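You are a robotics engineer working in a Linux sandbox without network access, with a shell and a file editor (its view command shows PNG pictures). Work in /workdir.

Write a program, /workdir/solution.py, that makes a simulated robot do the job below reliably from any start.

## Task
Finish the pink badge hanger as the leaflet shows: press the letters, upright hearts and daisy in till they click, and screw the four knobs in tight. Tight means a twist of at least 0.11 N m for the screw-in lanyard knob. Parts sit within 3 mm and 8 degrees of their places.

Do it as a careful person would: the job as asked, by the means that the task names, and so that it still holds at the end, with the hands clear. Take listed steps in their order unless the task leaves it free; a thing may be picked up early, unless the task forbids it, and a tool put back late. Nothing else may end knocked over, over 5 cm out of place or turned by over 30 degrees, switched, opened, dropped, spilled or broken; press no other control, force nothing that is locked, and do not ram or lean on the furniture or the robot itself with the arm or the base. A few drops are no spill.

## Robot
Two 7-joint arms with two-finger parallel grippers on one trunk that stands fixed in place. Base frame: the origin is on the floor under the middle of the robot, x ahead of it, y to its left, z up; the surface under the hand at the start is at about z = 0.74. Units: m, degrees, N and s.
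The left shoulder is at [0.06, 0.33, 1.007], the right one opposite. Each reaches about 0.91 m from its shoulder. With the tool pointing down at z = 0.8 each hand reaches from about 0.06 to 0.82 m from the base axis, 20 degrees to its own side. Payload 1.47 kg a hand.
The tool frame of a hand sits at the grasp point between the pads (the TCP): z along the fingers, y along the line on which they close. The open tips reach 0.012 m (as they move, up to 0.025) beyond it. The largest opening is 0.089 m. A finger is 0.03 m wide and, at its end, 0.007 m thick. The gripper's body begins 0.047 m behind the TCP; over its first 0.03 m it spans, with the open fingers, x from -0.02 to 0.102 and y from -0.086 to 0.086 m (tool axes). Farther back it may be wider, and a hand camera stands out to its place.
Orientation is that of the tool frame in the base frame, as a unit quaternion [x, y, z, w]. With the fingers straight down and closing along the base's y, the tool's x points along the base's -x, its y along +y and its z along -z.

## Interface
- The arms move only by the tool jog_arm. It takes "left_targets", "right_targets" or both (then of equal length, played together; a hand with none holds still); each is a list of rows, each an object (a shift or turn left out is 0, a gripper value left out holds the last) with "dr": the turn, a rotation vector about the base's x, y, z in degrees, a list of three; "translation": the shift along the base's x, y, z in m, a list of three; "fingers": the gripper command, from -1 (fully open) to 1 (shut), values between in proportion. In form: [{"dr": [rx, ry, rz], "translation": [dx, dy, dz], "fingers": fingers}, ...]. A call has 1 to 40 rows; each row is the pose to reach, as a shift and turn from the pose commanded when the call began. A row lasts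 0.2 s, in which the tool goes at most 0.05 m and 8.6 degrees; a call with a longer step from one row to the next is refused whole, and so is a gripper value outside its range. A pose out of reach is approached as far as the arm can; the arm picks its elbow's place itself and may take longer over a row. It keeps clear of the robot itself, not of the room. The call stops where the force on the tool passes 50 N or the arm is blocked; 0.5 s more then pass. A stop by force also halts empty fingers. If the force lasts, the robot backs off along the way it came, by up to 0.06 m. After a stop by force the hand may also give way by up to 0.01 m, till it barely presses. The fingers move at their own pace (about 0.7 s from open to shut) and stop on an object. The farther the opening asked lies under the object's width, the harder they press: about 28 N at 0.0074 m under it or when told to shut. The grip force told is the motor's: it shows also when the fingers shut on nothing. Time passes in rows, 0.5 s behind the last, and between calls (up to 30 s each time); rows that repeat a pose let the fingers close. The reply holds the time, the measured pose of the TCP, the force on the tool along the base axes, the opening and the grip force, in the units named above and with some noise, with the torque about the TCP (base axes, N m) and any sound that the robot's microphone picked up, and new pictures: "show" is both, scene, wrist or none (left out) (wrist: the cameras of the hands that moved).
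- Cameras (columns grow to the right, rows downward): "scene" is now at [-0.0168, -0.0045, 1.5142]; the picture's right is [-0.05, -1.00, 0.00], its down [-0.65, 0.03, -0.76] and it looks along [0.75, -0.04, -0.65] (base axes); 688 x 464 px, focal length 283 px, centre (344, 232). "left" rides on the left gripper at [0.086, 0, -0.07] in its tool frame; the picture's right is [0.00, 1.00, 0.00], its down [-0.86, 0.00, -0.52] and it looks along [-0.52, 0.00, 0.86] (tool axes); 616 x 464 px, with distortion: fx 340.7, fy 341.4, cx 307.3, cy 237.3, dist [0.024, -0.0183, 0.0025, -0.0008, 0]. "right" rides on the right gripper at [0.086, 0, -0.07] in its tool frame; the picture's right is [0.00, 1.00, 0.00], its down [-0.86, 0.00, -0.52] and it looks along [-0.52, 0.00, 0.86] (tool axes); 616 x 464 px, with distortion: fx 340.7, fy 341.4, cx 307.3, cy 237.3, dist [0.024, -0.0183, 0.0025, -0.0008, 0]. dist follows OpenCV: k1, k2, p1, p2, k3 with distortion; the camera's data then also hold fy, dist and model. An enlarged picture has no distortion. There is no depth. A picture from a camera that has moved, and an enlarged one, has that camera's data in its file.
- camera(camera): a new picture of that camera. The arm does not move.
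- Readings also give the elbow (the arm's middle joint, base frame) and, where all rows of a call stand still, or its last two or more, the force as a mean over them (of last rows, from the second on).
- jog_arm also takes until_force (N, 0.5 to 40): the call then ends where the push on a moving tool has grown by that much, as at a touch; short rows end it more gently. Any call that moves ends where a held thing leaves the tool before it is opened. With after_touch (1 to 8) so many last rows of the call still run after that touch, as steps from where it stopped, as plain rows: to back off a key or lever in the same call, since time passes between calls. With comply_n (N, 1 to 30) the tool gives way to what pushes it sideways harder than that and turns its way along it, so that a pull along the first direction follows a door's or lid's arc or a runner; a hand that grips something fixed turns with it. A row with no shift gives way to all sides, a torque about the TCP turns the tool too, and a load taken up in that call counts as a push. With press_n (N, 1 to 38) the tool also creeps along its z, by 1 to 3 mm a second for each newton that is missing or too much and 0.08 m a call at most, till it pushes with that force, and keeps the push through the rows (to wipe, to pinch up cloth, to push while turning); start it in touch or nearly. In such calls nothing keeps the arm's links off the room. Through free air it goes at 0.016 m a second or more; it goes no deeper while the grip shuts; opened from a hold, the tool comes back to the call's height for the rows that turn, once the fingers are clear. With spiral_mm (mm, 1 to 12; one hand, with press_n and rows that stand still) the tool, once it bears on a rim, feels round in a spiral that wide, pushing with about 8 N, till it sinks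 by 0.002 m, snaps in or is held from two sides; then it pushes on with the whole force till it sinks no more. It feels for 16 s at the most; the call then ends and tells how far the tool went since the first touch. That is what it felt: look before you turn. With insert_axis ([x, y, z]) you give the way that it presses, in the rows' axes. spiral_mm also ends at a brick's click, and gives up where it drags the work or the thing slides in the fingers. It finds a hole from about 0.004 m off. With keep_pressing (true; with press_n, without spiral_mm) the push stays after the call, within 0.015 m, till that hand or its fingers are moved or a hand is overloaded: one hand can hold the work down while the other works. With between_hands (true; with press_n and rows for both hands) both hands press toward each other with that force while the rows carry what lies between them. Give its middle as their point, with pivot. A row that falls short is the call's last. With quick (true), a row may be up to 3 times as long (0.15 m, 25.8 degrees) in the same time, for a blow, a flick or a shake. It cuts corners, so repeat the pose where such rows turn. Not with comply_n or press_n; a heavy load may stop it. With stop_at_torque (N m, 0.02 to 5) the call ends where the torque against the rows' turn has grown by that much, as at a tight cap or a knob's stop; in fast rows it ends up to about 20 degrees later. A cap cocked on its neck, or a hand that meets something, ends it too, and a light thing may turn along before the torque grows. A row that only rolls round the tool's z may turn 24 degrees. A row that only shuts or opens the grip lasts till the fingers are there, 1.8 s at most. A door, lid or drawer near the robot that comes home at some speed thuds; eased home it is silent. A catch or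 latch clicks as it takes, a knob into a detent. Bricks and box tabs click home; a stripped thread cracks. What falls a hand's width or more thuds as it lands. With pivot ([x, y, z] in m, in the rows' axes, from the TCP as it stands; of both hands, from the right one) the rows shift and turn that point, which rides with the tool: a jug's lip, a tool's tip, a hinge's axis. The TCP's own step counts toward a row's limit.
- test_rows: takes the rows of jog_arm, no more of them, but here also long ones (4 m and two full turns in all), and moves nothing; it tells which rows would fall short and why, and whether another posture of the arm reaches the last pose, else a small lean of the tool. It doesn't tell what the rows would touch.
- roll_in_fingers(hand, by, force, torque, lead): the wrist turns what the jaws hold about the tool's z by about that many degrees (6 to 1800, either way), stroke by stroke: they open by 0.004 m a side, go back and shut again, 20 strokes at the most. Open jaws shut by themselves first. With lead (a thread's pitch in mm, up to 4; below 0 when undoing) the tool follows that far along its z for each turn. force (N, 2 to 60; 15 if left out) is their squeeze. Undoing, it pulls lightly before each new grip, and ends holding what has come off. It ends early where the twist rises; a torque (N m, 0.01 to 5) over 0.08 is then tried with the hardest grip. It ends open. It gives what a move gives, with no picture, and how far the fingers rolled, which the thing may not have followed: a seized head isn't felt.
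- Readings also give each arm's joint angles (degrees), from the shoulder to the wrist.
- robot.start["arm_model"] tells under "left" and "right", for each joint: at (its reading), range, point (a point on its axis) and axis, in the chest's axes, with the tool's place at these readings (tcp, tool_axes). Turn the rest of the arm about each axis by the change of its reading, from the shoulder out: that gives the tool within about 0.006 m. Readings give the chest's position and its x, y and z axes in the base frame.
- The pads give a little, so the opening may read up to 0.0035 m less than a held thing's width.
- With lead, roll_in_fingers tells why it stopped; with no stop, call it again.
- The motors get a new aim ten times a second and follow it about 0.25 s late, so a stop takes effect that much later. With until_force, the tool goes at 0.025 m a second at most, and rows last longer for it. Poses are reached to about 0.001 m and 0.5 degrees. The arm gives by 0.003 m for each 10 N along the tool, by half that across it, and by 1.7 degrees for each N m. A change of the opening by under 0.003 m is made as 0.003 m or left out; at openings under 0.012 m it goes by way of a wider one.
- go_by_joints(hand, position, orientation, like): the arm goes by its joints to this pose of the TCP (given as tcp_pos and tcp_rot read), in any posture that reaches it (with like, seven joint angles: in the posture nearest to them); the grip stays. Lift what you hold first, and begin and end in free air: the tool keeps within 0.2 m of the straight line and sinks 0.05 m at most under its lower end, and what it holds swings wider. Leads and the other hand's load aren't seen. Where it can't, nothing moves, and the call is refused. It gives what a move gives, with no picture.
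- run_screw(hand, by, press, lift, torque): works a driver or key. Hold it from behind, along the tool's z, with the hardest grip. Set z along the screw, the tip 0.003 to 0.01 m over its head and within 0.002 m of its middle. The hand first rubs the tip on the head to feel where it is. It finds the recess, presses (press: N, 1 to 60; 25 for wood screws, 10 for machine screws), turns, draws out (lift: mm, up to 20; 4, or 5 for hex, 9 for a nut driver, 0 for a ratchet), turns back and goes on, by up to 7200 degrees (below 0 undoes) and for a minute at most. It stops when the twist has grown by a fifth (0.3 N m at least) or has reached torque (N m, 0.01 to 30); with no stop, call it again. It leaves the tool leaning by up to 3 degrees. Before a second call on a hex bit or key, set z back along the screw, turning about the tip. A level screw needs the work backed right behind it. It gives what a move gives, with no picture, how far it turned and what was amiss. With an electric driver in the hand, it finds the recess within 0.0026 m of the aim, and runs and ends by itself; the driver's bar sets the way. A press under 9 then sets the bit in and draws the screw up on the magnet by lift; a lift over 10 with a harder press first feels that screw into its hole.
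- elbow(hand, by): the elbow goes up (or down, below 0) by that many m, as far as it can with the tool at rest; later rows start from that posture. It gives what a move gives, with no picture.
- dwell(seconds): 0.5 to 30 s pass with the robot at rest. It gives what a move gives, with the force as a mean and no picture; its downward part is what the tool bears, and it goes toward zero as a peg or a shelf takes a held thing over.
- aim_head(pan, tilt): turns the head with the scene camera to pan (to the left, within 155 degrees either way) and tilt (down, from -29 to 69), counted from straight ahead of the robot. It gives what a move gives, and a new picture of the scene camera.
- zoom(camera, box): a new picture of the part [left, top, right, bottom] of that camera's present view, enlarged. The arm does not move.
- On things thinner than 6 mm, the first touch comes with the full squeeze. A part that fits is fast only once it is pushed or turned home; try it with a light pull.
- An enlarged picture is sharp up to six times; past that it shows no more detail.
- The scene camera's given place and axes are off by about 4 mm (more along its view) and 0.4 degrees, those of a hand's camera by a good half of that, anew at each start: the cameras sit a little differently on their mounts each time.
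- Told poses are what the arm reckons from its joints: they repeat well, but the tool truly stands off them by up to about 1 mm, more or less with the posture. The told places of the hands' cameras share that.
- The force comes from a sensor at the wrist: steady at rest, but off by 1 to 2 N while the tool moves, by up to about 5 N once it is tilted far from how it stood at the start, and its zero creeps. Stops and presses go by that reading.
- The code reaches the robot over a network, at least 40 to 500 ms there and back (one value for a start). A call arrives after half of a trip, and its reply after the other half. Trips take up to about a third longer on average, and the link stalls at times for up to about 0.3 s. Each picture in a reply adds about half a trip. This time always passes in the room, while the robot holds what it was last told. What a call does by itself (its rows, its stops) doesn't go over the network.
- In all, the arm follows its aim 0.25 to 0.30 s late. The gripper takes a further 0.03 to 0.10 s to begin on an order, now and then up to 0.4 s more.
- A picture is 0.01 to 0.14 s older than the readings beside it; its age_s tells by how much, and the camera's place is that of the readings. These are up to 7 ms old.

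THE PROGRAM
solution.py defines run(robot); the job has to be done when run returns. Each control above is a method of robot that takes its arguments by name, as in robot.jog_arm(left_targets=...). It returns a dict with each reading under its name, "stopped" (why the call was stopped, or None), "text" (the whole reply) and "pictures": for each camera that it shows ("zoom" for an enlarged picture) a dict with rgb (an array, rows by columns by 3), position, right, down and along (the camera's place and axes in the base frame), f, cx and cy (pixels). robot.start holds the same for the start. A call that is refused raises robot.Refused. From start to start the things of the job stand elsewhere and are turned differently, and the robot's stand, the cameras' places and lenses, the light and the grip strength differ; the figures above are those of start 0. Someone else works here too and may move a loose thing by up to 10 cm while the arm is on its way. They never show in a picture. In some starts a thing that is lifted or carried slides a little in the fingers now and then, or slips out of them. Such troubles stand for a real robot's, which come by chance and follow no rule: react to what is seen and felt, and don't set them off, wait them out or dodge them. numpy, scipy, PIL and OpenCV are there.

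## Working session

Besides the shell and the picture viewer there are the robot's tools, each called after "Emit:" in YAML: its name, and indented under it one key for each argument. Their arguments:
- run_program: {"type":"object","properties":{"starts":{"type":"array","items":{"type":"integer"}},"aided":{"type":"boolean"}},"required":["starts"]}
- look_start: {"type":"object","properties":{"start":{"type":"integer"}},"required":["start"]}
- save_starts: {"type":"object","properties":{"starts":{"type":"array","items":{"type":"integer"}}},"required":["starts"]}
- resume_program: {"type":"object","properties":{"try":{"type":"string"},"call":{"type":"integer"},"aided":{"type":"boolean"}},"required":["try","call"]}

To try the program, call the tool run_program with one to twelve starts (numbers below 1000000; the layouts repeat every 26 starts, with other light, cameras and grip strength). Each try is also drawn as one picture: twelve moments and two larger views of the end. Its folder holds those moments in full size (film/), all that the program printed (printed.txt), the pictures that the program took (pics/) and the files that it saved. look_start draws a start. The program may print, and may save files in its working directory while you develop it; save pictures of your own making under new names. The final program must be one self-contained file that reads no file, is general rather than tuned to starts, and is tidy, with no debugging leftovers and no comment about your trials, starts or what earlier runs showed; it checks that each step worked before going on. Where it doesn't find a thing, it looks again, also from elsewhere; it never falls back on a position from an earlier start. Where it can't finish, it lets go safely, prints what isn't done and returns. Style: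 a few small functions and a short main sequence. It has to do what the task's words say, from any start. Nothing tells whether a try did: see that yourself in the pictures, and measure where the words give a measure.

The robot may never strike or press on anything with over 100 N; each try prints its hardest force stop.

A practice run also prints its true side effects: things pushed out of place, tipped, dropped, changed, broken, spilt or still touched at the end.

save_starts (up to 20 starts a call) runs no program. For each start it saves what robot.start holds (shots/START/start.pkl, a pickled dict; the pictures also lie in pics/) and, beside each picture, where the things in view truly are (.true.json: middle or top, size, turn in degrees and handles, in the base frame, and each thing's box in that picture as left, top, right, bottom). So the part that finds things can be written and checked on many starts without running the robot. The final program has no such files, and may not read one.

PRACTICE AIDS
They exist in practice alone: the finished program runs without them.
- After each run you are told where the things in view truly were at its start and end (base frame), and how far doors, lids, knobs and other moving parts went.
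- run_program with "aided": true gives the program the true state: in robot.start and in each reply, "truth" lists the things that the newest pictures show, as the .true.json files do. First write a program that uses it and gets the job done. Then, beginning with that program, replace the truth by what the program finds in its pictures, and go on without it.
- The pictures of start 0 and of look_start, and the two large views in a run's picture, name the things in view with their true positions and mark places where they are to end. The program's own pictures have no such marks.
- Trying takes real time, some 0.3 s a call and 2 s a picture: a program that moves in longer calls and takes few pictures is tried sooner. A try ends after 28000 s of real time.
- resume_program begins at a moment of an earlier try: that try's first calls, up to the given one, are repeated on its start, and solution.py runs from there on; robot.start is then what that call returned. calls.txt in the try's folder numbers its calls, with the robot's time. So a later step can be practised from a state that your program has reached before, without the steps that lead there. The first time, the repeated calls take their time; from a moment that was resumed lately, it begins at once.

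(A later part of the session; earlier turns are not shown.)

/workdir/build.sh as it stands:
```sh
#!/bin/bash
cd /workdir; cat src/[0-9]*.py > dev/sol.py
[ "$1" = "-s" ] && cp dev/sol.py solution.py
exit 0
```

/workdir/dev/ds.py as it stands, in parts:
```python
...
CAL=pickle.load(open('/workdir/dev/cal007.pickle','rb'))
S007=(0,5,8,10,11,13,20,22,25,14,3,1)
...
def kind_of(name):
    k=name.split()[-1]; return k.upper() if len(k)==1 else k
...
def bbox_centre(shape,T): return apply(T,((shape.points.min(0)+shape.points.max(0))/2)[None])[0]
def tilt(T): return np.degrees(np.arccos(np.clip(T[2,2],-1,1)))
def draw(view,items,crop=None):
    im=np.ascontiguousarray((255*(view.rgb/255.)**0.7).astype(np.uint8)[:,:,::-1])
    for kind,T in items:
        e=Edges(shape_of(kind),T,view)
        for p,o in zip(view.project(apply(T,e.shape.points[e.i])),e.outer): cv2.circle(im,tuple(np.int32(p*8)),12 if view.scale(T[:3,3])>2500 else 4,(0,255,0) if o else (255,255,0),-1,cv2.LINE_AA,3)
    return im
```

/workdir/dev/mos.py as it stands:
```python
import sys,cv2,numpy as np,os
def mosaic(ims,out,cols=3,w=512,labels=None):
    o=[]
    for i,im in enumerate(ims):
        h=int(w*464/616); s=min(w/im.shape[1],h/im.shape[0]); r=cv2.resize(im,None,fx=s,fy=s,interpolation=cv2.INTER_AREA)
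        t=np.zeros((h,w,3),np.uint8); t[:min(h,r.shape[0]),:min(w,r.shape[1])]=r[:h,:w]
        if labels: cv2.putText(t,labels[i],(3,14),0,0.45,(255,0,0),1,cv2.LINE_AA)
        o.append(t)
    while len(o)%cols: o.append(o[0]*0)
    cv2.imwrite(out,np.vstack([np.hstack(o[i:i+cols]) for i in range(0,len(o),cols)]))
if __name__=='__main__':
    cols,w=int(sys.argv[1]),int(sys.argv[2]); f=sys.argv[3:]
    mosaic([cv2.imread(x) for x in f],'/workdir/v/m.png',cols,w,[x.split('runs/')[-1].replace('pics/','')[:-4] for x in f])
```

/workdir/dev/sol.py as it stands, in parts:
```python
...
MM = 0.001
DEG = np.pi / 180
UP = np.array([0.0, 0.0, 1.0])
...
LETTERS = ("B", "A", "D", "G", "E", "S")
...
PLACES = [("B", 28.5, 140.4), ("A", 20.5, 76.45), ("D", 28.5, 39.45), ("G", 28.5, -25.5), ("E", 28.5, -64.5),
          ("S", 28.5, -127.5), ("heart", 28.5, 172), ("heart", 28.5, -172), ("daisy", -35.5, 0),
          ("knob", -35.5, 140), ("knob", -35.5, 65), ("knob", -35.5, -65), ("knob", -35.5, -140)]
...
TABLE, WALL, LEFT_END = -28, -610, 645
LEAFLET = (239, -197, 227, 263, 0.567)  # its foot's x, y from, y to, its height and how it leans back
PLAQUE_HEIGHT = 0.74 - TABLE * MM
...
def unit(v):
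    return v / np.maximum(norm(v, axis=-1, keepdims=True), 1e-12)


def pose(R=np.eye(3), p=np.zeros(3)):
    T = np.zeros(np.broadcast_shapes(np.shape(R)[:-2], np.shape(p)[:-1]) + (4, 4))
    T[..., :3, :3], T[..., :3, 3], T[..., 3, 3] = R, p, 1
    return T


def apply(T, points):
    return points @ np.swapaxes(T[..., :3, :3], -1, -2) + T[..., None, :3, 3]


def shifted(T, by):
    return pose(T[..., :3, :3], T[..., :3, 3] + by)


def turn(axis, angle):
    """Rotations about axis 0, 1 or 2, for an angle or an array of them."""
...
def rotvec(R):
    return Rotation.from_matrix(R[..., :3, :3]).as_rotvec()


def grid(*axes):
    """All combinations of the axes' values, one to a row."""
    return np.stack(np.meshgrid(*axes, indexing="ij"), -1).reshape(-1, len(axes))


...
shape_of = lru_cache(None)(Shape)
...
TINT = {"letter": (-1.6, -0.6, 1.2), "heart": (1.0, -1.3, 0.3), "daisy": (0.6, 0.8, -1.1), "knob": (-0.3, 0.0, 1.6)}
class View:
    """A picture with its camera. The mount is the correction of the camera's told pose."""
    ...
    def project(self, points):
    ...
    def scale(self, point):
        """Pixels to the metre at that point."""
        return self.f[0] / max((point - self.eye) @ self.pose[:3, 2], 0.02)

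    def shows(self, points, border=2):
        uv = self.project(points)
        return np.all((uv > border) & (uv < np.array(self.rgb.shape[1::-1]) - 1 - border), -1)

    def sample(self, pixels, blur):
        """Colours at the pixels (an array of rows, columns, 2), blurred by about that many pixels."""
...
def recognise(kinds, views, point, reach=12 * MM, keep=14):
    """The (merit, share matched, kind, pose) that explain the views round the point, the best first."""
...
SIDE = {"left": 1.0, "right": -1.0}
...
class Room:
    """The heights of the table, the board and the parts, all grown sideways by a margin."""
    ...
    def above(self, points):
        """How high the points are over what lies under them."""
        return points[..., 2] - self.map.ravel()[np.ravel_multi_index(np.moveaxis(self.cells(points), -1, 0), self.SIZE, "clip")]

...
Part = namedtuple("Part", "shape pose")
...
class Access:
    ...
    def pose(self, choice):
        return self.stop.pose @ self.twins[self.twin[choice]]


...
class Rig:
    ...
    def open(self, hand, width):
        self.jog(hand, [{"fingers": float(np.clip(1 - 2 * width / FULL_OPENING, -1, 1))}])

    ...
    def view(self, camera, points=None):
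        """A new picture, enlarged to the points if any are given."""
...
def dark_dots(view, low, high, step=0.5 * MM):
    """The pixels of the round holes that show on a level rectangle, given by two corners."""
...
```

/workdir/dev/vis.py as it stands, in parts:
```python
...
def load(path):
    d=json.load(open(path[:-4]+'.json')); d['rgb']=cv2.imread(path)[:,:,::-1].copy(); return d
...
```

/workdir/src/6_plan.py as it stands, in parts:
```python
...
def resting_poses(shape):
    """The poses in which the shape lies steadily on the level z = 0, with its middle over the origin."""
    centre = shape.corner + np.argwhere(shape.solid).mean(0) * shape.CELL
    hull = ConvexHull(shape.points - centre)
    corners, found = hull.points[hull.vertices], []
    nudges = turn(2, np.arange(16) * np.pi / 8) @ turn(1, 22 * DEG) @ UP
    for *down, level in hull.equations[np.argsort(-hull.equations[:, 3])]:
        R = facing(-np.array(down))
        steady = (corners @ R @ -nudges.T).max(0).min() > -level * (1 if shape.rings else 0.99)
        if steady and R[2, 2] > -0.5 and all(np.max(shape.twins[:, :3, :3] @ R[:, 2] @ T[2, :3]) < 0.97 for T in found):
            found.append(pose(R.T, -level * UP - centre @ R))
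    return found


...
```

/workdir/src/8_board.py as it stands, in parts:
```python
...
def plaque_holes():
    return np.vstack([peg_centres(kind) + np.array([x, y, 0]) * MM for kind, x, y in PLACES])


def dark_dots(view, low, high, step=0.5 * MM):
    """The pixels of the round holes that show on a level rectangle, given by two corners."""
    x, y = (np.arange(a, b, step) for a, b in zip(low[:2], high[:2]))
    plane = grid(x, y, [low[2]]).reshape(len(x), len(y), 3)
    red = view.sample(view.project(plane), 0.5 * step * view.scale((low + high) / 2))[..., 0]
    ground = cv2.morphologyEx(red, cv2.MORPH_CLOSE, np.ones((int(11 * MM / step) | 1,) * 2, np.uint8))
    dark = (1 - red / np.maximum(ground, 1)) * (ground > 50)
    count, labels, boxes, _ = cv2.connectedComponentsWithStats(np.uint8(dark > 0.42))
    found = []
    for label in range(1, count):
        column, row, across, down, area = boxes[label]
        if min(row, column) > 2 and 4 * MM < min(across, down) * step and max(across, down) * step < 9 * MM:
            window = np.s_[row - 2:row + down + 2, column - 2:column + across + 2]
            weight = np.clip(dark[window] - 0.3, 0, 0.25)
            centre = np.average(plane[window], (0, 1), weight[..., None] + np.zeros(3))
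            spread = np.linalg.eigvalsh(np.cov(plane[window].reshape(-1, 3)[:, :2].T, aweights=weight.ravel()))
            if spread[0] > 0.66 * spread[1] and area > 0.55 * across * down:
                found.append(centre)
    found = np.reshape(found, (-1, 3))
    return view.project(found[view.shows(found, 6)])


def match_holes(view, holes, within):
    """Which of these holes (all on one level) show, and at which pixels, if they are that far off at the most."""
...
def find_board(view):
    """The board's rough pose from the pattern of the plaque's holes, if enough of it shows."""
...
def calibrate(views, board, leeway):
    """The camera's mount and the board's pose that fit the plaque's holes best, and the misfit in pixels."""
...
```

```bash
cd /workdir && python - <<'E'
p='src/6_plan.py'; s=open(p).read()
s=s.replace('''nudges = turn(2, np.arange(16) * np.pi / 8) @ turn(1, 22 * DEG) @ UP''','''nudges = np.vstack([turn(2, np.arange(16) * np.pi / 8) @ turn(1, lean * DEG) @ UP for lean in (7, 14, 21)])''')
s=s.replace('''if steady and R[2, 2] > -0.5 and all(''','''useful = R[2, 2] > 0.75 or abs(R[2, 2]) < 0.2
        if steady and useful and all(''')
open(p,'w').write(s)
E
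./build.sh; cd dev; cat > t.py <<'E'
from ds import *
from mos import mosaic
for k in LETTERS+('heart','daisy','knob'): print(k,[round(tilt(T)) for T in resting_poses(shape_of(k))],end=' ')
ims=[]
for s in (1,3,4,22,7,9):
    st=pickle.load(open(f'/workdir/shots/{s}/start.pkl','rb')); v=View(st['pictures']['right'])
    px=dark_dots(v, np.array([0.3, -0.65, PLAQUE_HEIGHT]), np.array([0.85, 0.55, PLAQUE_HEIGHT]), MM)
    im=v.rgb[:,:,::-1].copy()
    for p in px: cv2.circle(im,tuple(np.int32(p)),7,(0,255,0),1)
    ims.append(im)
mosaic(ims,'/workdir/v/m.png',3,500,list('abcdef'))
E
python t.py
```

```text
B [16, 90, 90, 90, 90] A [15, 90, 90, 90] D [15, 90, 90] G [23, 24, 90, 90] E [17, 90, 90, 90, 90] S [29, 90, 90] heart [90, 90, 90, 38] daisy [34, 90] knob [83] 
```

View /workdir/v/m.png

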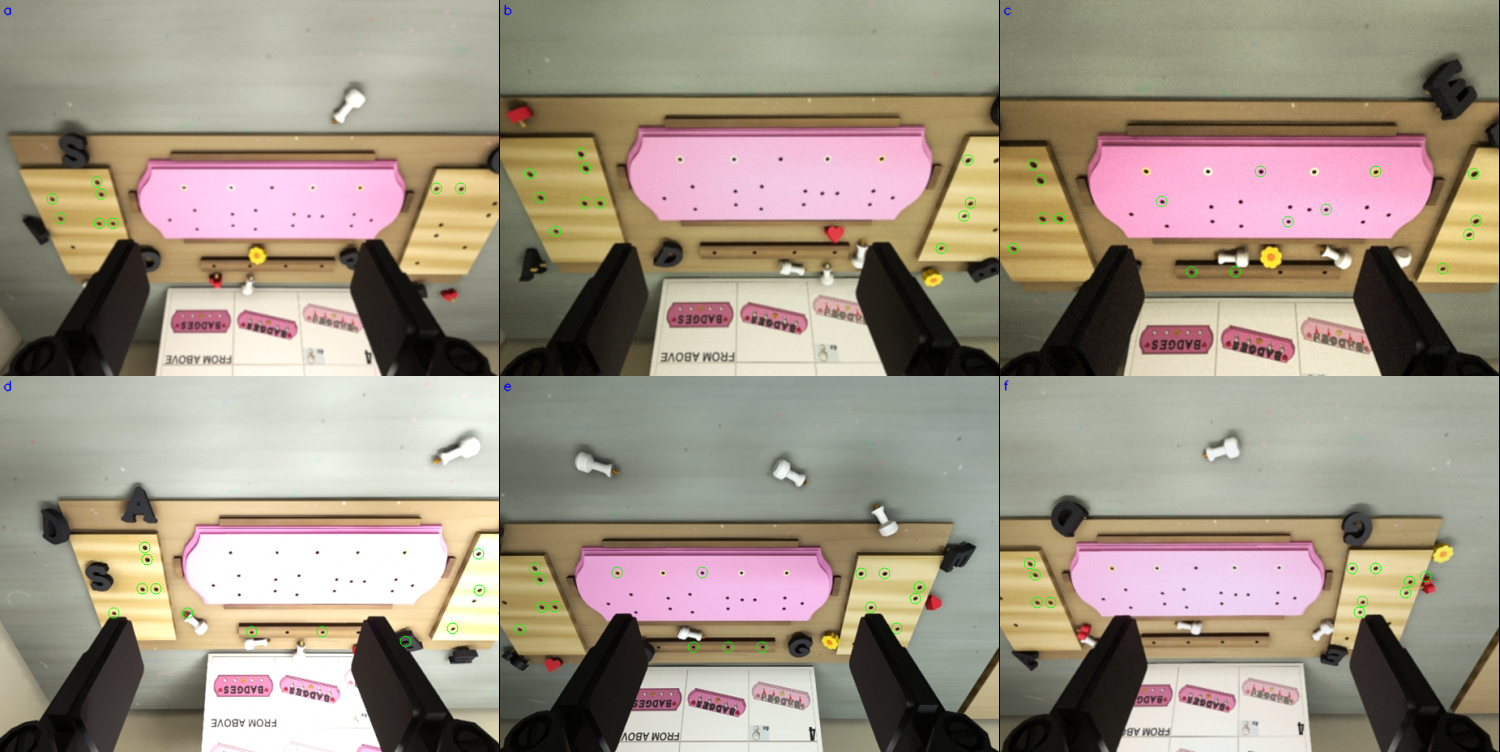

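```bash
cd /workdir && python - <<'E'
p='src/8_board.py'; s=open(p).read()
a=s.index('    count, labels, boxes, _ =')
b=s.index('    found = np.reshape(found')
s=s[:a]+'''    found = []
    for column, row, across, down, _ in cv2.connectedComponentsWithStats(np.uint8(dark > 0.3))[2][1:]:
        if min(row, column) > 2 and 2.5 * MM < min(across, down) * step and max(across, down) * step < 10.5 * MM:
            window = np.s_[row - 2:row + down + 2, column - 2:column + across + 2]
            points, weight = plane[window].reshape(-1, 3), np.clip(dark[window] / dark[window].max() - 0.35, 0, 0.3).ravel()
            narrow, wide = np.sqrt(np.linalg.eigvalsh(np.cov(points[:, :2].T, aweights=weight)))
            if max(0.78 * wide, 1.05 * MM) < narrow < 2.1 * MM:
                found.append(np.average(points, 0, weight))
'''+s[b:]
open(p,'w').write(s)
E
./build.sh; cd dev; cat > t.py <<'E'
from ds import *
for s in range(29):
    st=pickle.load(open(f'/workdir/shots/{s}/start.pkl','rb')); t=time.time()
    r=[find_board(View(st['pictures'][c])) for c in ('right','left')]
    print(s,[None if b is None else (b[:2,3].round(3).tolist(),round(rotvec(b)[2]/DEG)) for b in r][0],r[1] is not None,end='; ')
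print(time.time()-t)
for s in S007:
    P=[pickle.load(open(f,'rb')) for f in sorted(glob.glob(f'/workdir/runs/007_start{s}/*cal.pkl'))]
    c=CAL[s,'left'][7]; c0=[t for p in P for t in p['truth'] if 'plaque' in t['name']][0]['centre'][1]
    for h in SIDE:
        V=[View(p) for p in P if p['cam']==h]; b0=pose(p=np.array([.557,c0,.768])); t=time.time()
        m,b,e=calibrate(V,b0,0.02); CAL[s,h]=np.r_[m[:3,3],rotvec(m),b[:3,3],rotvec(b)[2]]
        print(s,h[0],[len(match_holes(v,apply(b,plaque_holes()),.003)[0]) for v in V],'%.2f'%e,end=' | ')
pickle.dump(CAL,open('cal007.pickle','wb'))
E
python t.py
```

```text
0 ([0.562, -0.022], 0) False; 1 ([0.556, -0.025], 0) False; 2 ([0.56, -0.122], 0) True; 3 ([0.558, -0.074], 0) False; 4 ([0.56, -0.075], 0) False; 5 ([0.558, -0.024], 0) True; 6 ([0.554, -0.129], 0) False; 7 ([0.555, -0.225], 0) False; 8 ([0.555, -0.125], 0) True; 9 ([0.558, -0.225], 0) False; 10 ([0.558, -0.225], 0) False; 11 ([0.56, -0.126], 0) True; 12 ([0.561, -0.231], 0) False; 13 ([0.557, -0.224], 0) False; 14 ([0.56, -0.072], 0) False; 15 ([0.556, -0.176], 0) False; 16 ([0.557, -0.076], 0) True; 17 ([0.555, -0.025], 0) True; 18 ([0.552, -0.126], 0) False; 19 ([0.558, -0.027], 0) True; 20 ([0.556, -0.225], 0) False; 21 ([0.557, -0.122], 0) True; 22 ([0.556, -0.128], 0) True; 23 ([0.559, -0.228], 0) True; 24 ([0.556, -0.021], 0) True; 25 ([0.553, -0.125], 0) False; 26 ([0.555, -0.024], 0) True; 27 ([0.555, -0.025], 0) True; 28 ([0.557, -0.126], 0) False; 0.3031196594238281
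0 l [15, 19, 18] 0.06 | 0 r [19, 19, 19] 0.03 | 5 l [16, 18, 18] 0.05 | 5 r [19, 19, 19] 0.04 | 8 l [15, 18, 19] 0.05 | 8 r [19, 19, 19] 0.06 | 10 l [15, 17, 19] 0.06 | 10 r [19, 19, 17] 0.09 | 11 l [15, 16, 19] 0.05 | 11 r [19, 19, 19] 0.06 | 13 l [15, 16, 19] 0.12 | 13 r [19, 19, 17] 0.13 | 20 l [15, 16, 19] 0.15 | 20 r [19, 19, 16] 0.06 | 22 l [15, 16, 19] 0.08 | 22 r [19, 19, 19] 0.07 | 25 l [15, 18, 19] 0.05 | 25 r [19, 19, 19] 0.11 | 14 l [18, 19, 18] 0.05 | 14 r [19, 18, 19] 0.04 | 3 l [18, 19, 18] 0.06 | 3 r [19, 18, 19] 0.07 | 1 l [19, 17, 19] 0.05 | 1 r [19, 19, 19] 0.06 | 
```

```bash
cd /workdir && cat > src/9_survey.py <<'E'


# ---------------------------------------------------------------- finding the parts

def standing_out(view, low, high, step):
    """For each family of parts, how far each spot of a level rectangle stands out in its way; and those spots."""
    x, y = (np.arange(a, b, step) for a, b in zip(low[:2], high[:2]))
    plane = grid(x, y, [low[2]]).reshape(len(x), len(y), 3)
    red, green, blue = np.moveaxis(np.log(view.sample(view.project(plane), step * view.scale(plane.mean((0, 1)))) + 10), -1, 0)
    tints = {"letter": -np.maximum(red, green) / 0.5, "heart": (red - np.maximum(green, blue)) / 0.45,
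             "daisy": ((red + green) / 2 - blue) / 0.3, "knob": np.minimum(green, blue) / 0.22}
    maps = {}
    for family, tint in tints.items():
        wide, narrow = (cv2.getStructuringElement(cv2.MORPH_ELLIPSE, (int(size / step) | 1,) * 2) for size in (55 * MM, 9 * MM))
        maps[family] = cv2.morphologyEx(cv2.morphologyEx(tint, cv2.MORPH_TOPHAT, wide), cv2.MORPH_OPEN, narrow) * view.shows(plane)
    return maps, plane
E
./build.sh; cd dev; cat > t.py <<'E'
from ds import *
rows=[]
for s in (25,22,10):
  for f in sorted(glob.glob(f'/workdir/runs/007_start{s}/*headzoom.pkl')):
    v=View(pickle.load(open(f,'rb'))); c=CAL[s,'left'][7]; side=1 if f.split('/')[-1][:3]=='004' else -1
    lo=np.array([.3,c+min(0,side*.55),.757]); hi=np.array([.84,c+max(0,side*.55),.757])
    maps,plane=standing_out(v,lo,hi,2*MM)
    im=[v.sample(v.project(plane),1)[...,::-1].astype(np.uint8)]
    for k,m in maps.items(): im.append(cv2.applyColorMap(np.uint8(np.clip(m/3,0,1)*255),cv2.COLORMAP_JET))
    rows.append(np.hstack([cv2.resize(i[::-1,::-1],(250,245)) for i in im]))
cv2.imwrite('/workdir/v/m.png',np.vstack(rows))
E
python t.py
```

```text
(no output)
```

View /workdir/v/m.png

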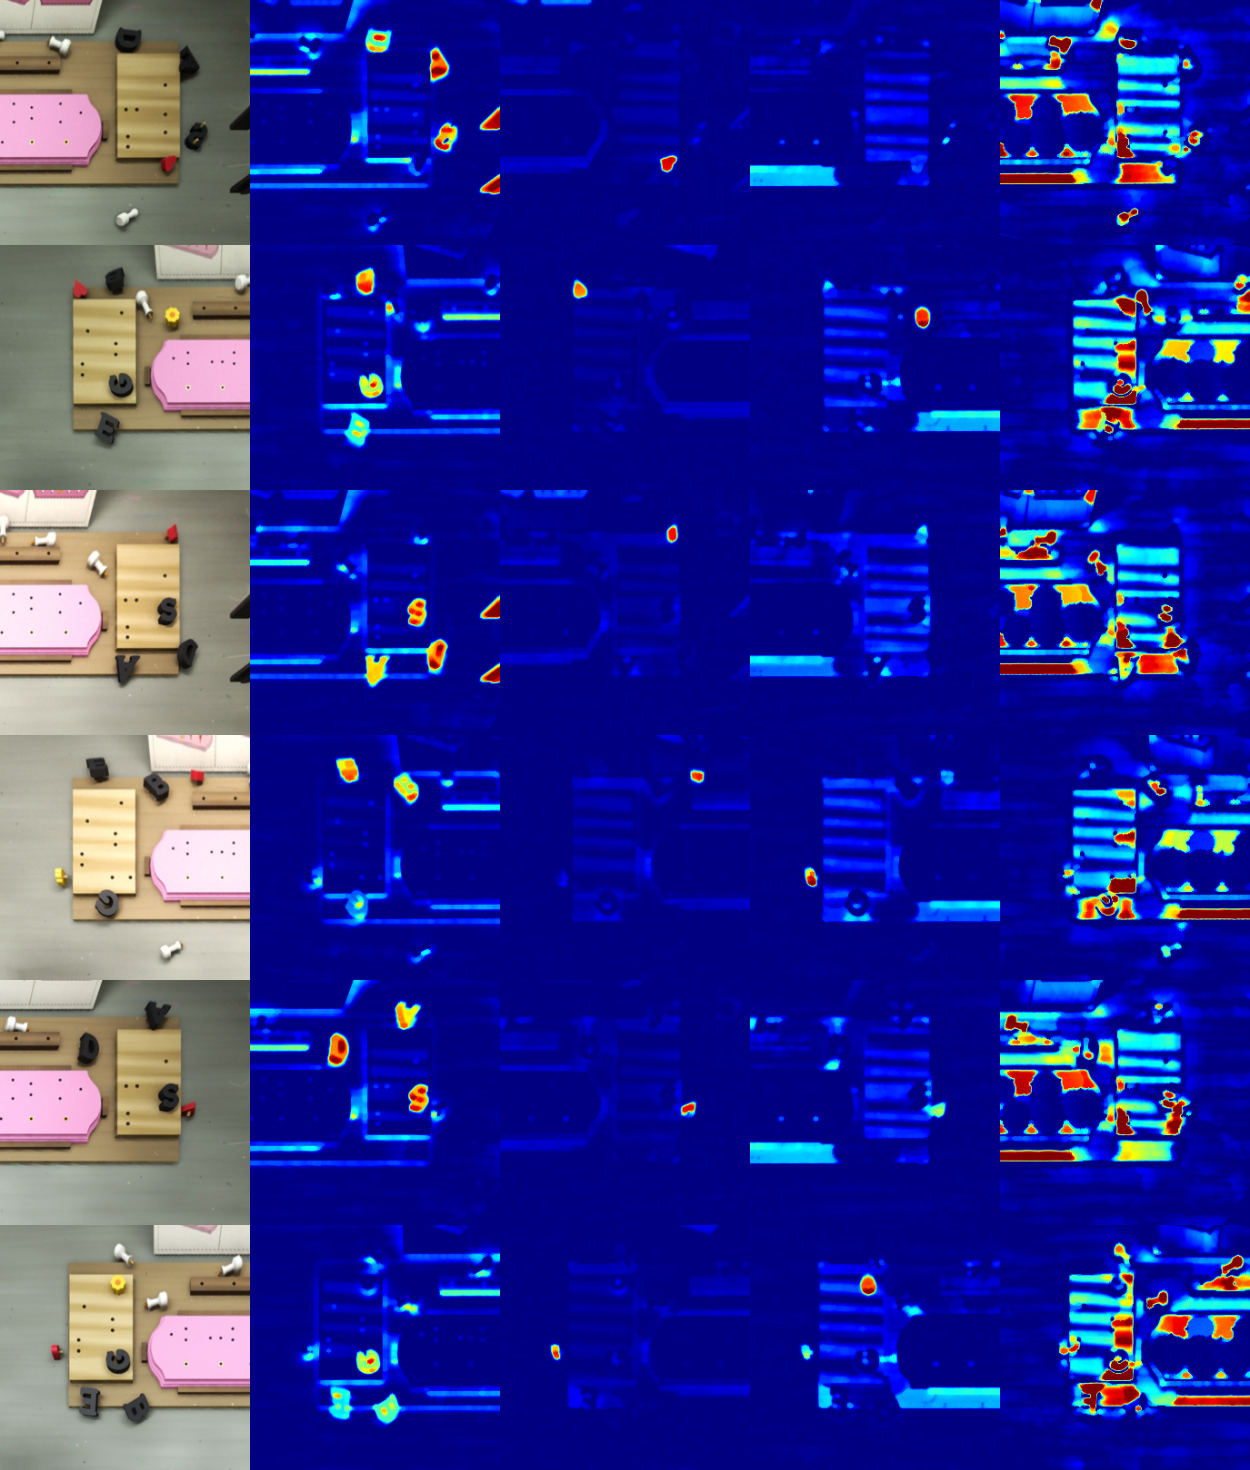

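```bash
cd /workdir && cat > src/9_survey.py <<'E'


# ---------------------------------------------------------------- finding the parts

def standing_out(view, low, high, step=2 * MM):
    """The spots of a level rectangle, and for each family of parts how far each spot stands out in its way."""
    x, y = (np.arange(a, b, step) for a, b in zip(low[:2], high[:2]))
    plane = grid(x, y, [low[2]]).reshape(len(x), len(y), 3)
    shown = view.shows(plane)
    colour = np.log(view.sample(view.project(plane), 0.5 * step * view.scale(plane.mean((0, 1)))) + 10)
    red, green, blue = np.moveaxis(colour, -1, 0)
    drab = shown & (red - blue <= np.percentile((red - blue)[shown], 50)) & (green >= red - 0.06)
    r, g, b = np.moveaxis(colour - np.median(colour[drab if drab.any() else shown], 0), -1, 0)
    hue = abs(r - g) + abs(g - b)

    def over_ground(tint, size):
        return tint - (cv2.medianBlur(np.uint8(np.clip(tint * 50 + 128, 0, 255)), int(size / step) | 1) - 128.0) / 50

    maps = {"letter": np.minimum(over_ground(-np.maximum(r, g), 110 * MM), 0.9) - 1.2 * np.maximum(r - b - 0.1, 0),
            "heart": over_ground(r - np.maximum(g, b), 60 * MM), "daisy": over_ground(np.minimum(r, g) - b, 60 * MM),
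            "knob": 1.5 * np.minimum(over_ground(np.minimum(g, b), 60 * MM), np.minimum(g, b) + 0.15) - np.maximum(hue - 0.15, 0)}
    return plane, {family: cv2.GaussianBlur(np.float32(np.maximum(m, 0) * shown), (0, 0), (10 if family == "letter" else 6) * MM / step)
                   for family, m in maps.items()}


def settle(room, shape, T, direction, limit):
    """Slides a part along the direction, by that much at the most, till it rests on what lies under it."""
    points = shape.surface[shape.surface[:, 2] >= 0] if T[2, 2] > 0.99 else shape.surface
    slides = np.linspace(-limit, limit, 41)[:, None] * unit(direction)
    gaps = room.above(apply(T, points) + slides[:, None]).min(1)
    return shifted(T, slides[np.argmax(np.r_[gaps[:-1] <= 0, True])])


def covers(view, part, points, margin):
    """Which points lie in the picture within a margin of the part."""
    hull = ConvexHull(view.project(apply(part.pose, part.shape.surface))).equations
    return (view.project(points) @ hull[:, :2].T + hull[:, 2]).max(-1) < margin * view.scale(part.pose[:3, 3])


def parts_in(view, low, high, bare, known, kinds):
    """The (merit, part) of these kinds that show on a rectangle, besides the known parts."""
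    plane, maps = standing_out(view, low, high)
    found = []
    for family, score in maps.items():
        wanted = [kind for kind in dict.fromkeys(kinds) if shape_of(kind).family == family]
        for part in known + [part for _, part in found]:
            score[covers(view, part, plane, 6 * MM)] = 0
        misses = 0
        while wanted and misses < 4 and score.max() > 0.13:
            peak = plane[np.unravel_index(score.argmax(), score.shape)]
            merit, share, kind, T = recognise(wanted, [view], peak, 16 * MM, 8)[0]
            score[norm(plane - peak, axis=-1) < 22 * MM] = 0
            LOG.append((family, peak, merit, share))
            if share < 0.55:
                misses += 1
                continue
            part = Part(shape_of(kind), settle(bare, shape_of(kind), T, T[:3, 3] - view.eye, 60 * MM))
            score[covers(view, part, plane, 10 * MM)] = 0
            found.append((merit, part))
    return found
LOG=[]
E
./build.sh; cd dev; cat > ev2.py <<'E'
from ds import *
import sol
from mos import mosaic
ims=[]
for s in [int(a) for a in sys.argv[1:]] or S007:
    F=sorted(glob.glob(f'/workdir/runs/007_start{s}/*headzoom.pkl')); V=[View(pickle.load(open(f,'rb'))) for f in F]
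    x=(CAL[s,'left'][6:]+CAL[s,'right'][6:])/2; board=pose(turn(2,x[3]),x[:3]); c=x[1]; t=time.time()
    m,_,e=calibrate(V,board,1e-4); bare=Room(board,margin=-1); found=[]; sol.LOG.clear()
    for v,side in zip(V,(-1,1)):
        lo=np.array([.3,c+min(-.03,side*.52),.757]); hi=np.array([.84,c+max(0.03,side*.52),.757])
        f=parts_in(v,lo,hi,bare,[p for _,p in found],[k for k,_,_ in PLACES]); found+=f
        ims.append(draw(v,[(p.shape.kind,p.pose) for _,p in f]))
    parts=pickle.load(open(f'/workdir/runs/007_start{s}/parts.pickle','rb')); out=[]
    C=np.array([bbox_centre(*p) for _,p in found]); used=set()
    for tr in parts:
        d=norm(C-tr['centre'],axis=1); i=d.argmin(); k=kind_of(tr['name']); p=found[i][1]
        if d[i]>.02: out.append(f'MISS {k} {tr["centre"]} '+str([(l[0],round(l[2]),round(l[3],2)) for l in sol.LOG if norm(l[1]-tr['centre'])<.03])); continue
        used.add(i)
        if p.shape.kind!=k or d[i]>.005 or abs(tilt(p.pose)-tr['tilt'])>10: out.append(f'{k}->{p.shape.kind} d{d[i]*1000:.0f} tilt {tr["tilt"]:.0f}/{tilt(p.pose):.0f} m{found[i][0]:.0f}')
    out+=[f'FALSE {found[i][1].shape.kind} m{found[i][0]:.0f} {C[i]}' for i in range(len(C)) if i not in used]
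    T=np.array([t_['centre'] for t_ in parts]); good=[l[3] for l in sol.LOG if norm(T-l[1],axis=1).min()<.025]; bad=[l[3] for l in sol.LOG if norm(T-l[1],axis=1).min()>=.025]
    print(s,'%.2f %.1fs'%(e,time.time()-t),len(sol.LOG),'good>=%.2f bad<=%.2f'%(min(good),max(bad+[0])),out)
mosaic(ims[:6],'/workdir/v/m.png',2,688,list('abcdef'))
E
python ev2.py 25 22 10 0
```

```text
25 0.04 30.3s 50 good>=0.50 bad<=0.81 ['B->D d2 tilt 25/24 m100', 'A->A d18 tilt 25/32 m30', 'daisy->daisy d13 tilt 0/3 m71', 'FALSE A m119 [ 0.688 -0.532  0.764]', 'FALSE A m42 [ 0.573 -0.656  0.755]', 'FALSE G m5 [ 0.808 -0.351  0.761]', 'FALSE E m49 [ 0.746 -0.161  0.776]', 'FALSE A m26 [ 0.746 -0.198  0.776]', 'FALSE A m19 [ 0.738 -0.282  0.771]', 'FALSE E m33 [ 0.74  -0.059  0.77 ]', 'FALSE A m38 [0.746 0.015 0.776]', 'FALSE A m36 [0.745 0.047 0.777]', 'FALSE heart m-3 [0.441 0.256 0.763]', 'FALSE daisy m19 [0.483 0.142 0.771]']
22 0.04 24.6s 48 good>=0.33 bad<=0.74 ['E->E d9 tilt 24/14 m78', "MISS knob [0.754, -0.129, 0.758] [('knob', 27, np.float64(0.54)), ('letter', 7, np.float64(0.61)), ('letter', 7, np.float64(0.61)), ('knob', 33, np.float64(0.49))]", 'knob->knob d17 tilt 83/76 m20', 'FALSE A m42 [ 0.58  -0.658  0.757]', 'FALSE heart m23 [ 0.68  -0.225  0.774]', 'FALSE heart m9 [ 0.679 -0.082  0.778]', 'FALSE B m7 [ 0.753 -0.163  0.775]', 'FALSE G m7 [ 0.751 -0.092  0.776]', 'FALSE G m21 [0.507 0.271 0.784]', 'FALSE heart m5 [ 0.676 -0.007  0.767]', 'FALSE daisy m1 [0.735 0.253 0.767]']
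10 0.05 26.3s 48 good>=0.65 bad<=0.73 ["MISS heart [0.549, -0.643, 0.753] [('heart', 60, np.float64(0.85)), ('daisy', -3, np.float64(0.49))]", 'knob->knob d15 tilt 83/83 m69', 'knob->knob d11 tilt 83/69 m20', 'FALSE A m21 [ 0.743 -0.23   0.779]', 'FALSE A m24 [ 0.742 -0.343  0.78 ]', 'FALSE A m26 [ 0.748 -0.294  0.774]', 'FALSE E m46 [ 0.747 -0.369  0.774]', 'FALSE A m19 [ 0.745 -0.392  0.776]', 'FALSE heart m60 [ 0.534 -0.63   0.771]', 'FALSE heart m8 [ 0.803 -0.403  0.805]', 'FALSE heart m9 [ 0.804 -0.31   0.803]', 'FALSE heart m8 [0.733 0.152 0.768]']
0 0.04 25.0s 46 good>=0.39 bad<=0.81 ['G->G d11 tilt 0/1 m195', 'E->A d10 tilt 34/15 m33', 'daisy->daisy d13 tilt 0/2 m75', 'knob->knob d10 tilt 65/64 m62', 'FALSE daisy m15 [ 0.457 -0.194  0.762]', 'FALSE D m32 [0.746 0.131 0.77 ]', 'FALSE D m42 [ 0.75  -0.043  0.767]', 'FALSE G m45 [0.766 0.054 0.763]', 'FALSE heart m28 [0.527 0.193 0.783]', 'FALSE heart m21 [0.478 0.338 0.763]', 'FALSE daisy m-7 [0.493 0.345 0.779]', 'FALSE daisy m6 [0.735 0.352 0.767]']
```

```bash
cd /workdir && python - <<'E'
p='src/9_survey.py'; s=open(p).read()
s=s[:s.index('def parts_in')]+'''def spots_in(view, low, high, fixed):
    """The (strength, family, point) of what may be loose parts on a level rectangle."""
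    plane, maps = standing_out(view, low, high)
    free = ~np.any([covers(view, part, plane, 7 * MM) for part in fixed] + [plane[..., 0] < 0], 0)
    spots = []
    for family, score in maps.items():
        score = cv2.GaussianBlur(np.float32(np.maximum(score, 0) * free), (0, 0), 5 if family == "letter" else 3)
        peaks = (score == ndimage.maximum_filter(score, 19 if family == "letter" else 15)) & (score > 0.12)
        spots += [(strength, family, point) for strength, point in zip(score[peaks], plane[peaks])]
    return spots
'''
s=s.replace('''    return plane, {family: cv2.GaussianBlur(np.float32(np.maximum(m, 0) * shown), (0, 0), (10 if family == "letter" else 6) * MM / step)
                   for family, m in maps.items()}''','''    return plane, {family: score * shown for family, score in maps.items()}''')
open(p,'w').write(s)
E
./build.sh; cd dev; cat > ev2.py <<'E'
from ds import *
for s in [int(a) for a in sys.argv[1:]] or S007:
    F=sorted(glob.glob(f'/workdir/runs/007_start{s}/*headzoom.pkl')); V=[View(pickle.load(open(f,'rb'))) for f in F]
    x=(CAL[s,'left'][6:]+CAL[s,'right'][6:])/2; board=pose(turn(2,x[3]),x[:3]); c=x[1]; t=time.time()
    m,_,e=calibrate(V,board,1e-4); sp=[]
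    for v,side in zip(V,(-1,1)):
        lo=np.array([.3,c+min(-.03,side*.5),.759]); hi=np.array([.86,c+max(0.03,side*.52),.759])
        sp+=spots_in(v,lo,hi,[])
    parts=pickle.load(open(f'/workdir/runs/007_start{s}/parts.pickle','rb')); out=''
    for fam in TINT:
        T=np.array([p['centre'] for p in parts if shape_of(kind_of(p['name'])).family==fam]); S=[x for x in sp if x[1]==fam]
        d=norm(T[:,None,:2]-np.array([x[2][:2] for x in S]),axis=-1); sc=np.array([x[0] for x in S])
        tr=np.where(d<.025,sc,0); fa=np.where(d.min(0)>=.025,sc,0)
        out+=' | %s %.2f/%.2f(%.2f,%.2f) e%.0f'%(fam[0],tr.max(1).min(),fa.max(),S[fa.argmax()][2][0]-.557,S[fa.argmax()][2][1]-c,d[np.arange(len(T)),tr.argmax(1)].max()*1000)
    print(s,'%.1fs'%(time.time()-t),out)
E
python ev2.py
```

```text
0 0.1s  | l 0.69/0.86(0.01,-0.50) e12 | h 0.89/0.15(0.18,0.29) e6 | d 0.80/0.24(-0.06,0.39) e8 | k 0.00/0.59(0.19,-0.25) e301
5 0.1s  | l 0.67/0.84(0.02,-0.50) e21 | h 1.01/0.20(0.20,0.35) e6 | d 1.16/0.21(0.05,0.39) e2 | k 0.63/0.47(0.28,-0.20) e15
8 0.1s  | l 0.79/0.42(0.28,-0.27) e9 | h 0.93/0.17(0.30,-0.23) e8 | d 0.79/0.33(0.30,-0.18) e4 | k 0.80/0.84(0.29,-0.24) e17
10 0.1s  | l 0.65/0.41(0.28,-0.24) e20 | h 0.91/0.16(-0.11,0.38) e8 | d 0.92/0.36(0.29,-0.15) e4 | k 0.61/0.71(0.28,-0.22) e22
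11 0.1s  | l 0.64/0.45(0.28,-0.23) e11 | h 1.00/0.17(0.18,-0.38) e16 | d 0.86/0.37(0.29,-0.14) e7 | k 0.00/0.89(0.28,-0.21) e422
13 0.1s  | l 0.68/0.38(0.28,-0.23) e19 | h 0.93/0.16(-0.12,-0.27) e8 | d 0.85/0.36(0.30,-0.14) e8 | k 0.00/0.64(0.28,-0.21) e349
20 0.1s  | l 0.72/0.42(0.28,-0.23) e14 | h 0.98/0.23(0.09,-0.02) e5 | d 1.28/0.39(0.30,-0.14) e13 | k 0.00/0.86(0.20,-0.18) e200
22 0.1s  | l 0.63/0.38(0.27,-0.22) e11 | h 1.00/0.16(-0.04,0.42) e7 | d 0.94/0.33(0.29,-0.13) e12 | k 0.29/0.59(0.28,-0.20) e24
25 0.1s  | l 0.76/0.38(0.28,-0.23) e17 | h 0.90/0.16(0.28,-0.10) e4 | d 0.96/0.35(0.29,-0.15) e6 | k 0.00/0.86(0.28,-0.21) e612
14 0.1s  | l 0.70/0.39(0.27,-0.23) e12 | h 1.06/0.16(0.29,-0.19) e12 | d 0.87/0.25(0.29,-0.14) e7 | k 0.44/0.80(0.28,-0.21) e14
3 0.1s  | l 0.63/0.48(0.01,-0.50) e23 | h 0.60/0.18(0.30,0.12) e7 | d 0.99/0.36(0.29,-0.14) e7 | k 0.00/0.64(0.28,-0.21) e444
1 0.1s  | l 0.70/0.84(0.02,-0.50) e13 | h 0.99/0.18(-0.11,0.38) e20 | d 0.83/0.26(-0.06,0.39) e6 | k 0.39/0.27(0.27,-0.21) e15
```

```bash
cd /workdir && cat > src/9_survey.py <<'E'


# ---------------------------------------------------------------- finding the parts

def standing_out(colour, free):
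    """For each family of parts, how far each spot of a picture (2 mm to the pixel) stands out in its way."""
    colour = np.log(colour + 10)
    red, green, blue = np.moveaxis(colour, -1, 0)
    drab = free & (green - red >= np.percentile((green - red)[free], 60))
    r, g, b = np.moveaxis(colour - np.median(colour[drab], 0), -1, 0) * free
    hue = abs(r - g) + abs(g - b)

    def over_ground(tint, size):
        return tint - (cv2.medianBlur(np.uint8(np.clip(tint * 50 + 128, 0, 255)), size) - 128.0) / 50

    return {"letter": np.minimum(over_ground(-np.maximum(r, g), 55), 0.9) - 1.2 * np.maximum(r - b - 0.1, 0),
            "heart": over_ground(r - np.maximum(g, b), 31), "daisy": over_ground(np.minimum(r, g) - b, 31),
            "knob": 1.5 * np.minimum(over_ground(np.minimum(g, b), 31), np.minimum(g, b) + 0.15) - np.maximum(hue - 0.15, 0)}


def covers(view, thing, points, margin):
    """Which points lie in the picture within a margin of a thing, given by points of its own."""
    hull = ConvexHull(view.project(thing), qhull_options="QJ").equations
    uv, hidden = view.project(points), True
    for a, b, c in hull:
        hidden = hidden & (a * uv[..., 0] + b * uv[..., 1] + c < margin * view.scale(thing.mean(0)))
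    return hidden


def spots_in(view, board, covered):
    """The (strength, family, point) of what may be loose parts, leaving out the leaflet and the covered things."""
    x, y = np.arange(-330, 340, 2), np.arange(WALL + 30, LEFT_END - 30, 2)
    plane = apply(board, grid(x, y, [-10]) * MM).reshape(len(x), len(y), 3)
    foot, right, left, height, lean = LEAFLET
    leaflet = apply(board, np.array([(foot + h * lean, y, TABLE + h) for h in (0, height) for y in (right, left)]) * MM)
    free = view.shows(plane)
    points = plane[free]
    free[free] = ~np.any([covers(view, thing, points, 6 * MM) for thing in [leaflet] + covered], 0)
    spots = []
    for family, score in standing_out(view.sample(view.project(plane), MM * view.scale(board[:3, 3])), free).items():
        score = cv2.GaussianBlur(np.float32(np.maximum(score, 0) * free), (0, 0), 5 if family == "letter" else 3)
        peaks = (score == ndimage.maximum_filter(score, 19 if family == "letter" else 15)) & (score > 0.15)
        spots += [(strength, family, point) for strength, point in zip(score[peaks], plane[peaks])]
    return spots


def settle(room, shape, T, direction, limit):
    """Slides a part along the direction, by that much at the most, till it rests on what lies under it."""
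    points = shape.surface[shape.surface[:, 2] >= 0] if T[2, 2] > 0.99 else shape.surface
    slides = np.linspace(-limit, limit, 41)[:, None] * unit(direction)
    gaps = room.above(apply(T, points) + slides[:, None]).min(1)
    return shifted(T, slides[np.argmax(np.r_[gaps[:-1] <= 0, True])])
E
./build.sh; cd dev; python - <<'E'
s=open('ev2.py').read()
s=s.replace("sp+=spots_in(v,lo,hi,[])","sp+=[x for x in spots_in(v,board,[]) if x[2][1]>c-.49]")
s=s.replace("    print(s,","""    if tr.max(1).min()<.4:
        p=T[tr.max(1).argmin()]; v=V[int(p[1]>c)]; u=np.int32(v.project(p)); ims.append(cv2.resize(cv2.getRectSubPix(v.rgb,(120,90),tuple(map(float,u)))[:,:,::-1],(360,270))); out+=str(p)
    print(s,""")
s="ims=[]\n"+s+"cv2.imwrite('/workdir/v/m.png',np.hstack(ims[:4]))\n"
open('ev2.py','w').write(s)
E
python ev2.py
```

```text
0 0.2s  | l 0.69/0.29(0.27,-0.22) e13 | h 0.89/0.23(-0.06,0.60) e6 | d 0.81/0.42(-0.06,0.60) e7 | k 0.35/0.58(0.19,-0.25) e18[0.766 0.01  0.755]
5 0.1s  | l 0.67/0.31(-0.15,0.07) e22 | h 1.00/0.20(0.20,0.35) e6 | d 1.16/0.37(0.01,0.60) e3 | k 0.62/0.46(0.20,-0.00) e15
8 0.1s  | l 0.79/0.50(0.30,-0.27) e9 | h 0.92/0.27(0.31,-0.23) e9 | d 0.79/0.37(0.03,0.60) e5 | k 0.80/0.80(0.29,-0.25) e18
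10 0.1s  | l 0.65/0.57(0.31,-0.25) e22 | h 0.91/0.23(0.13,0.61) e7 | d 0.92/0.40(0.13,0.61) e4 | k 0.61/0.38(0.31,-0.23) e23
11 0.2s  | l 0.65/0.50(0.30,-0.24) e11 | h 1.00/0.21(-0.01,0.60) e13 | d 0.86/0.35(-0.01,0.60) e5 | k 0.00/0.82(0.13,0.15) e333[0.665 0.025 0.761]
13 0.1s  | l 0.69/0.46(0.31,-0.25) e18 | h 0.92/0.23(0.21,0.61) e8 | d 0.85/0.37(0.21,0.61) e7 | k 0.00/0.62(0.14,0.17) e340[ 0.675 -0.06   0.76 ]
20 0.2s  | l 0.74/0.43(0.29,-0.23) e14 | h 0.99/0.22(0.09,-0.02) e7 | d 1.28/0.34(-0.08,0.61) e13 | k 0.48/0.87(0.20,-0.18) e21
22 0.1s  | l 0.63/0.35(0.28,-0.23) e11 | h 1.01/0.21(-0.06,0.60) e7 | d 0.94/0.38(-0.04,0.60) e12 | k 0.29/0.38(-0.05,0.08) e24[0.375 0.05  0.751]
25 0.1s  | l 0.76/0.54(0.33,-0.25) e16 | h 0.90/0.20(-0.06,0.60) e3 | d 0.96/0.33(-0.04,0.60) e5 | k 0.00/0.86(0.18,0.24) e385[0.706 0.109 0.76 ]
14 0.1s  | l 0.70/0.34(0.16,-0.41) e13 | h 1.06/0.23(0.07,0.60) e12 | d 0.86/0.38(0.07,0.60) e7 | k 0.47/0.48(0.27,-0.21) e23
3 0.1s  | l 0.63/0.43(0.29,-0.24) e22 | h 0.59/0.21(-0.01,0.60) e6 | d 0.99/0.38(-0.00,0.60) e6 | k 0.00/0.70(0.17,0.15) e385[0.704 0.076 0.76 ]
1 0.1s  | l 0.70/0.30(0.26,-0.23) e14 | h 0.99/0.23(-0.02,0.60) e18 | d 0.84/0.41(-0.02,0.60) e6 | k 0.39/0.40(0.26,-0.21) e15[0.402 0.076 0.751]
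```

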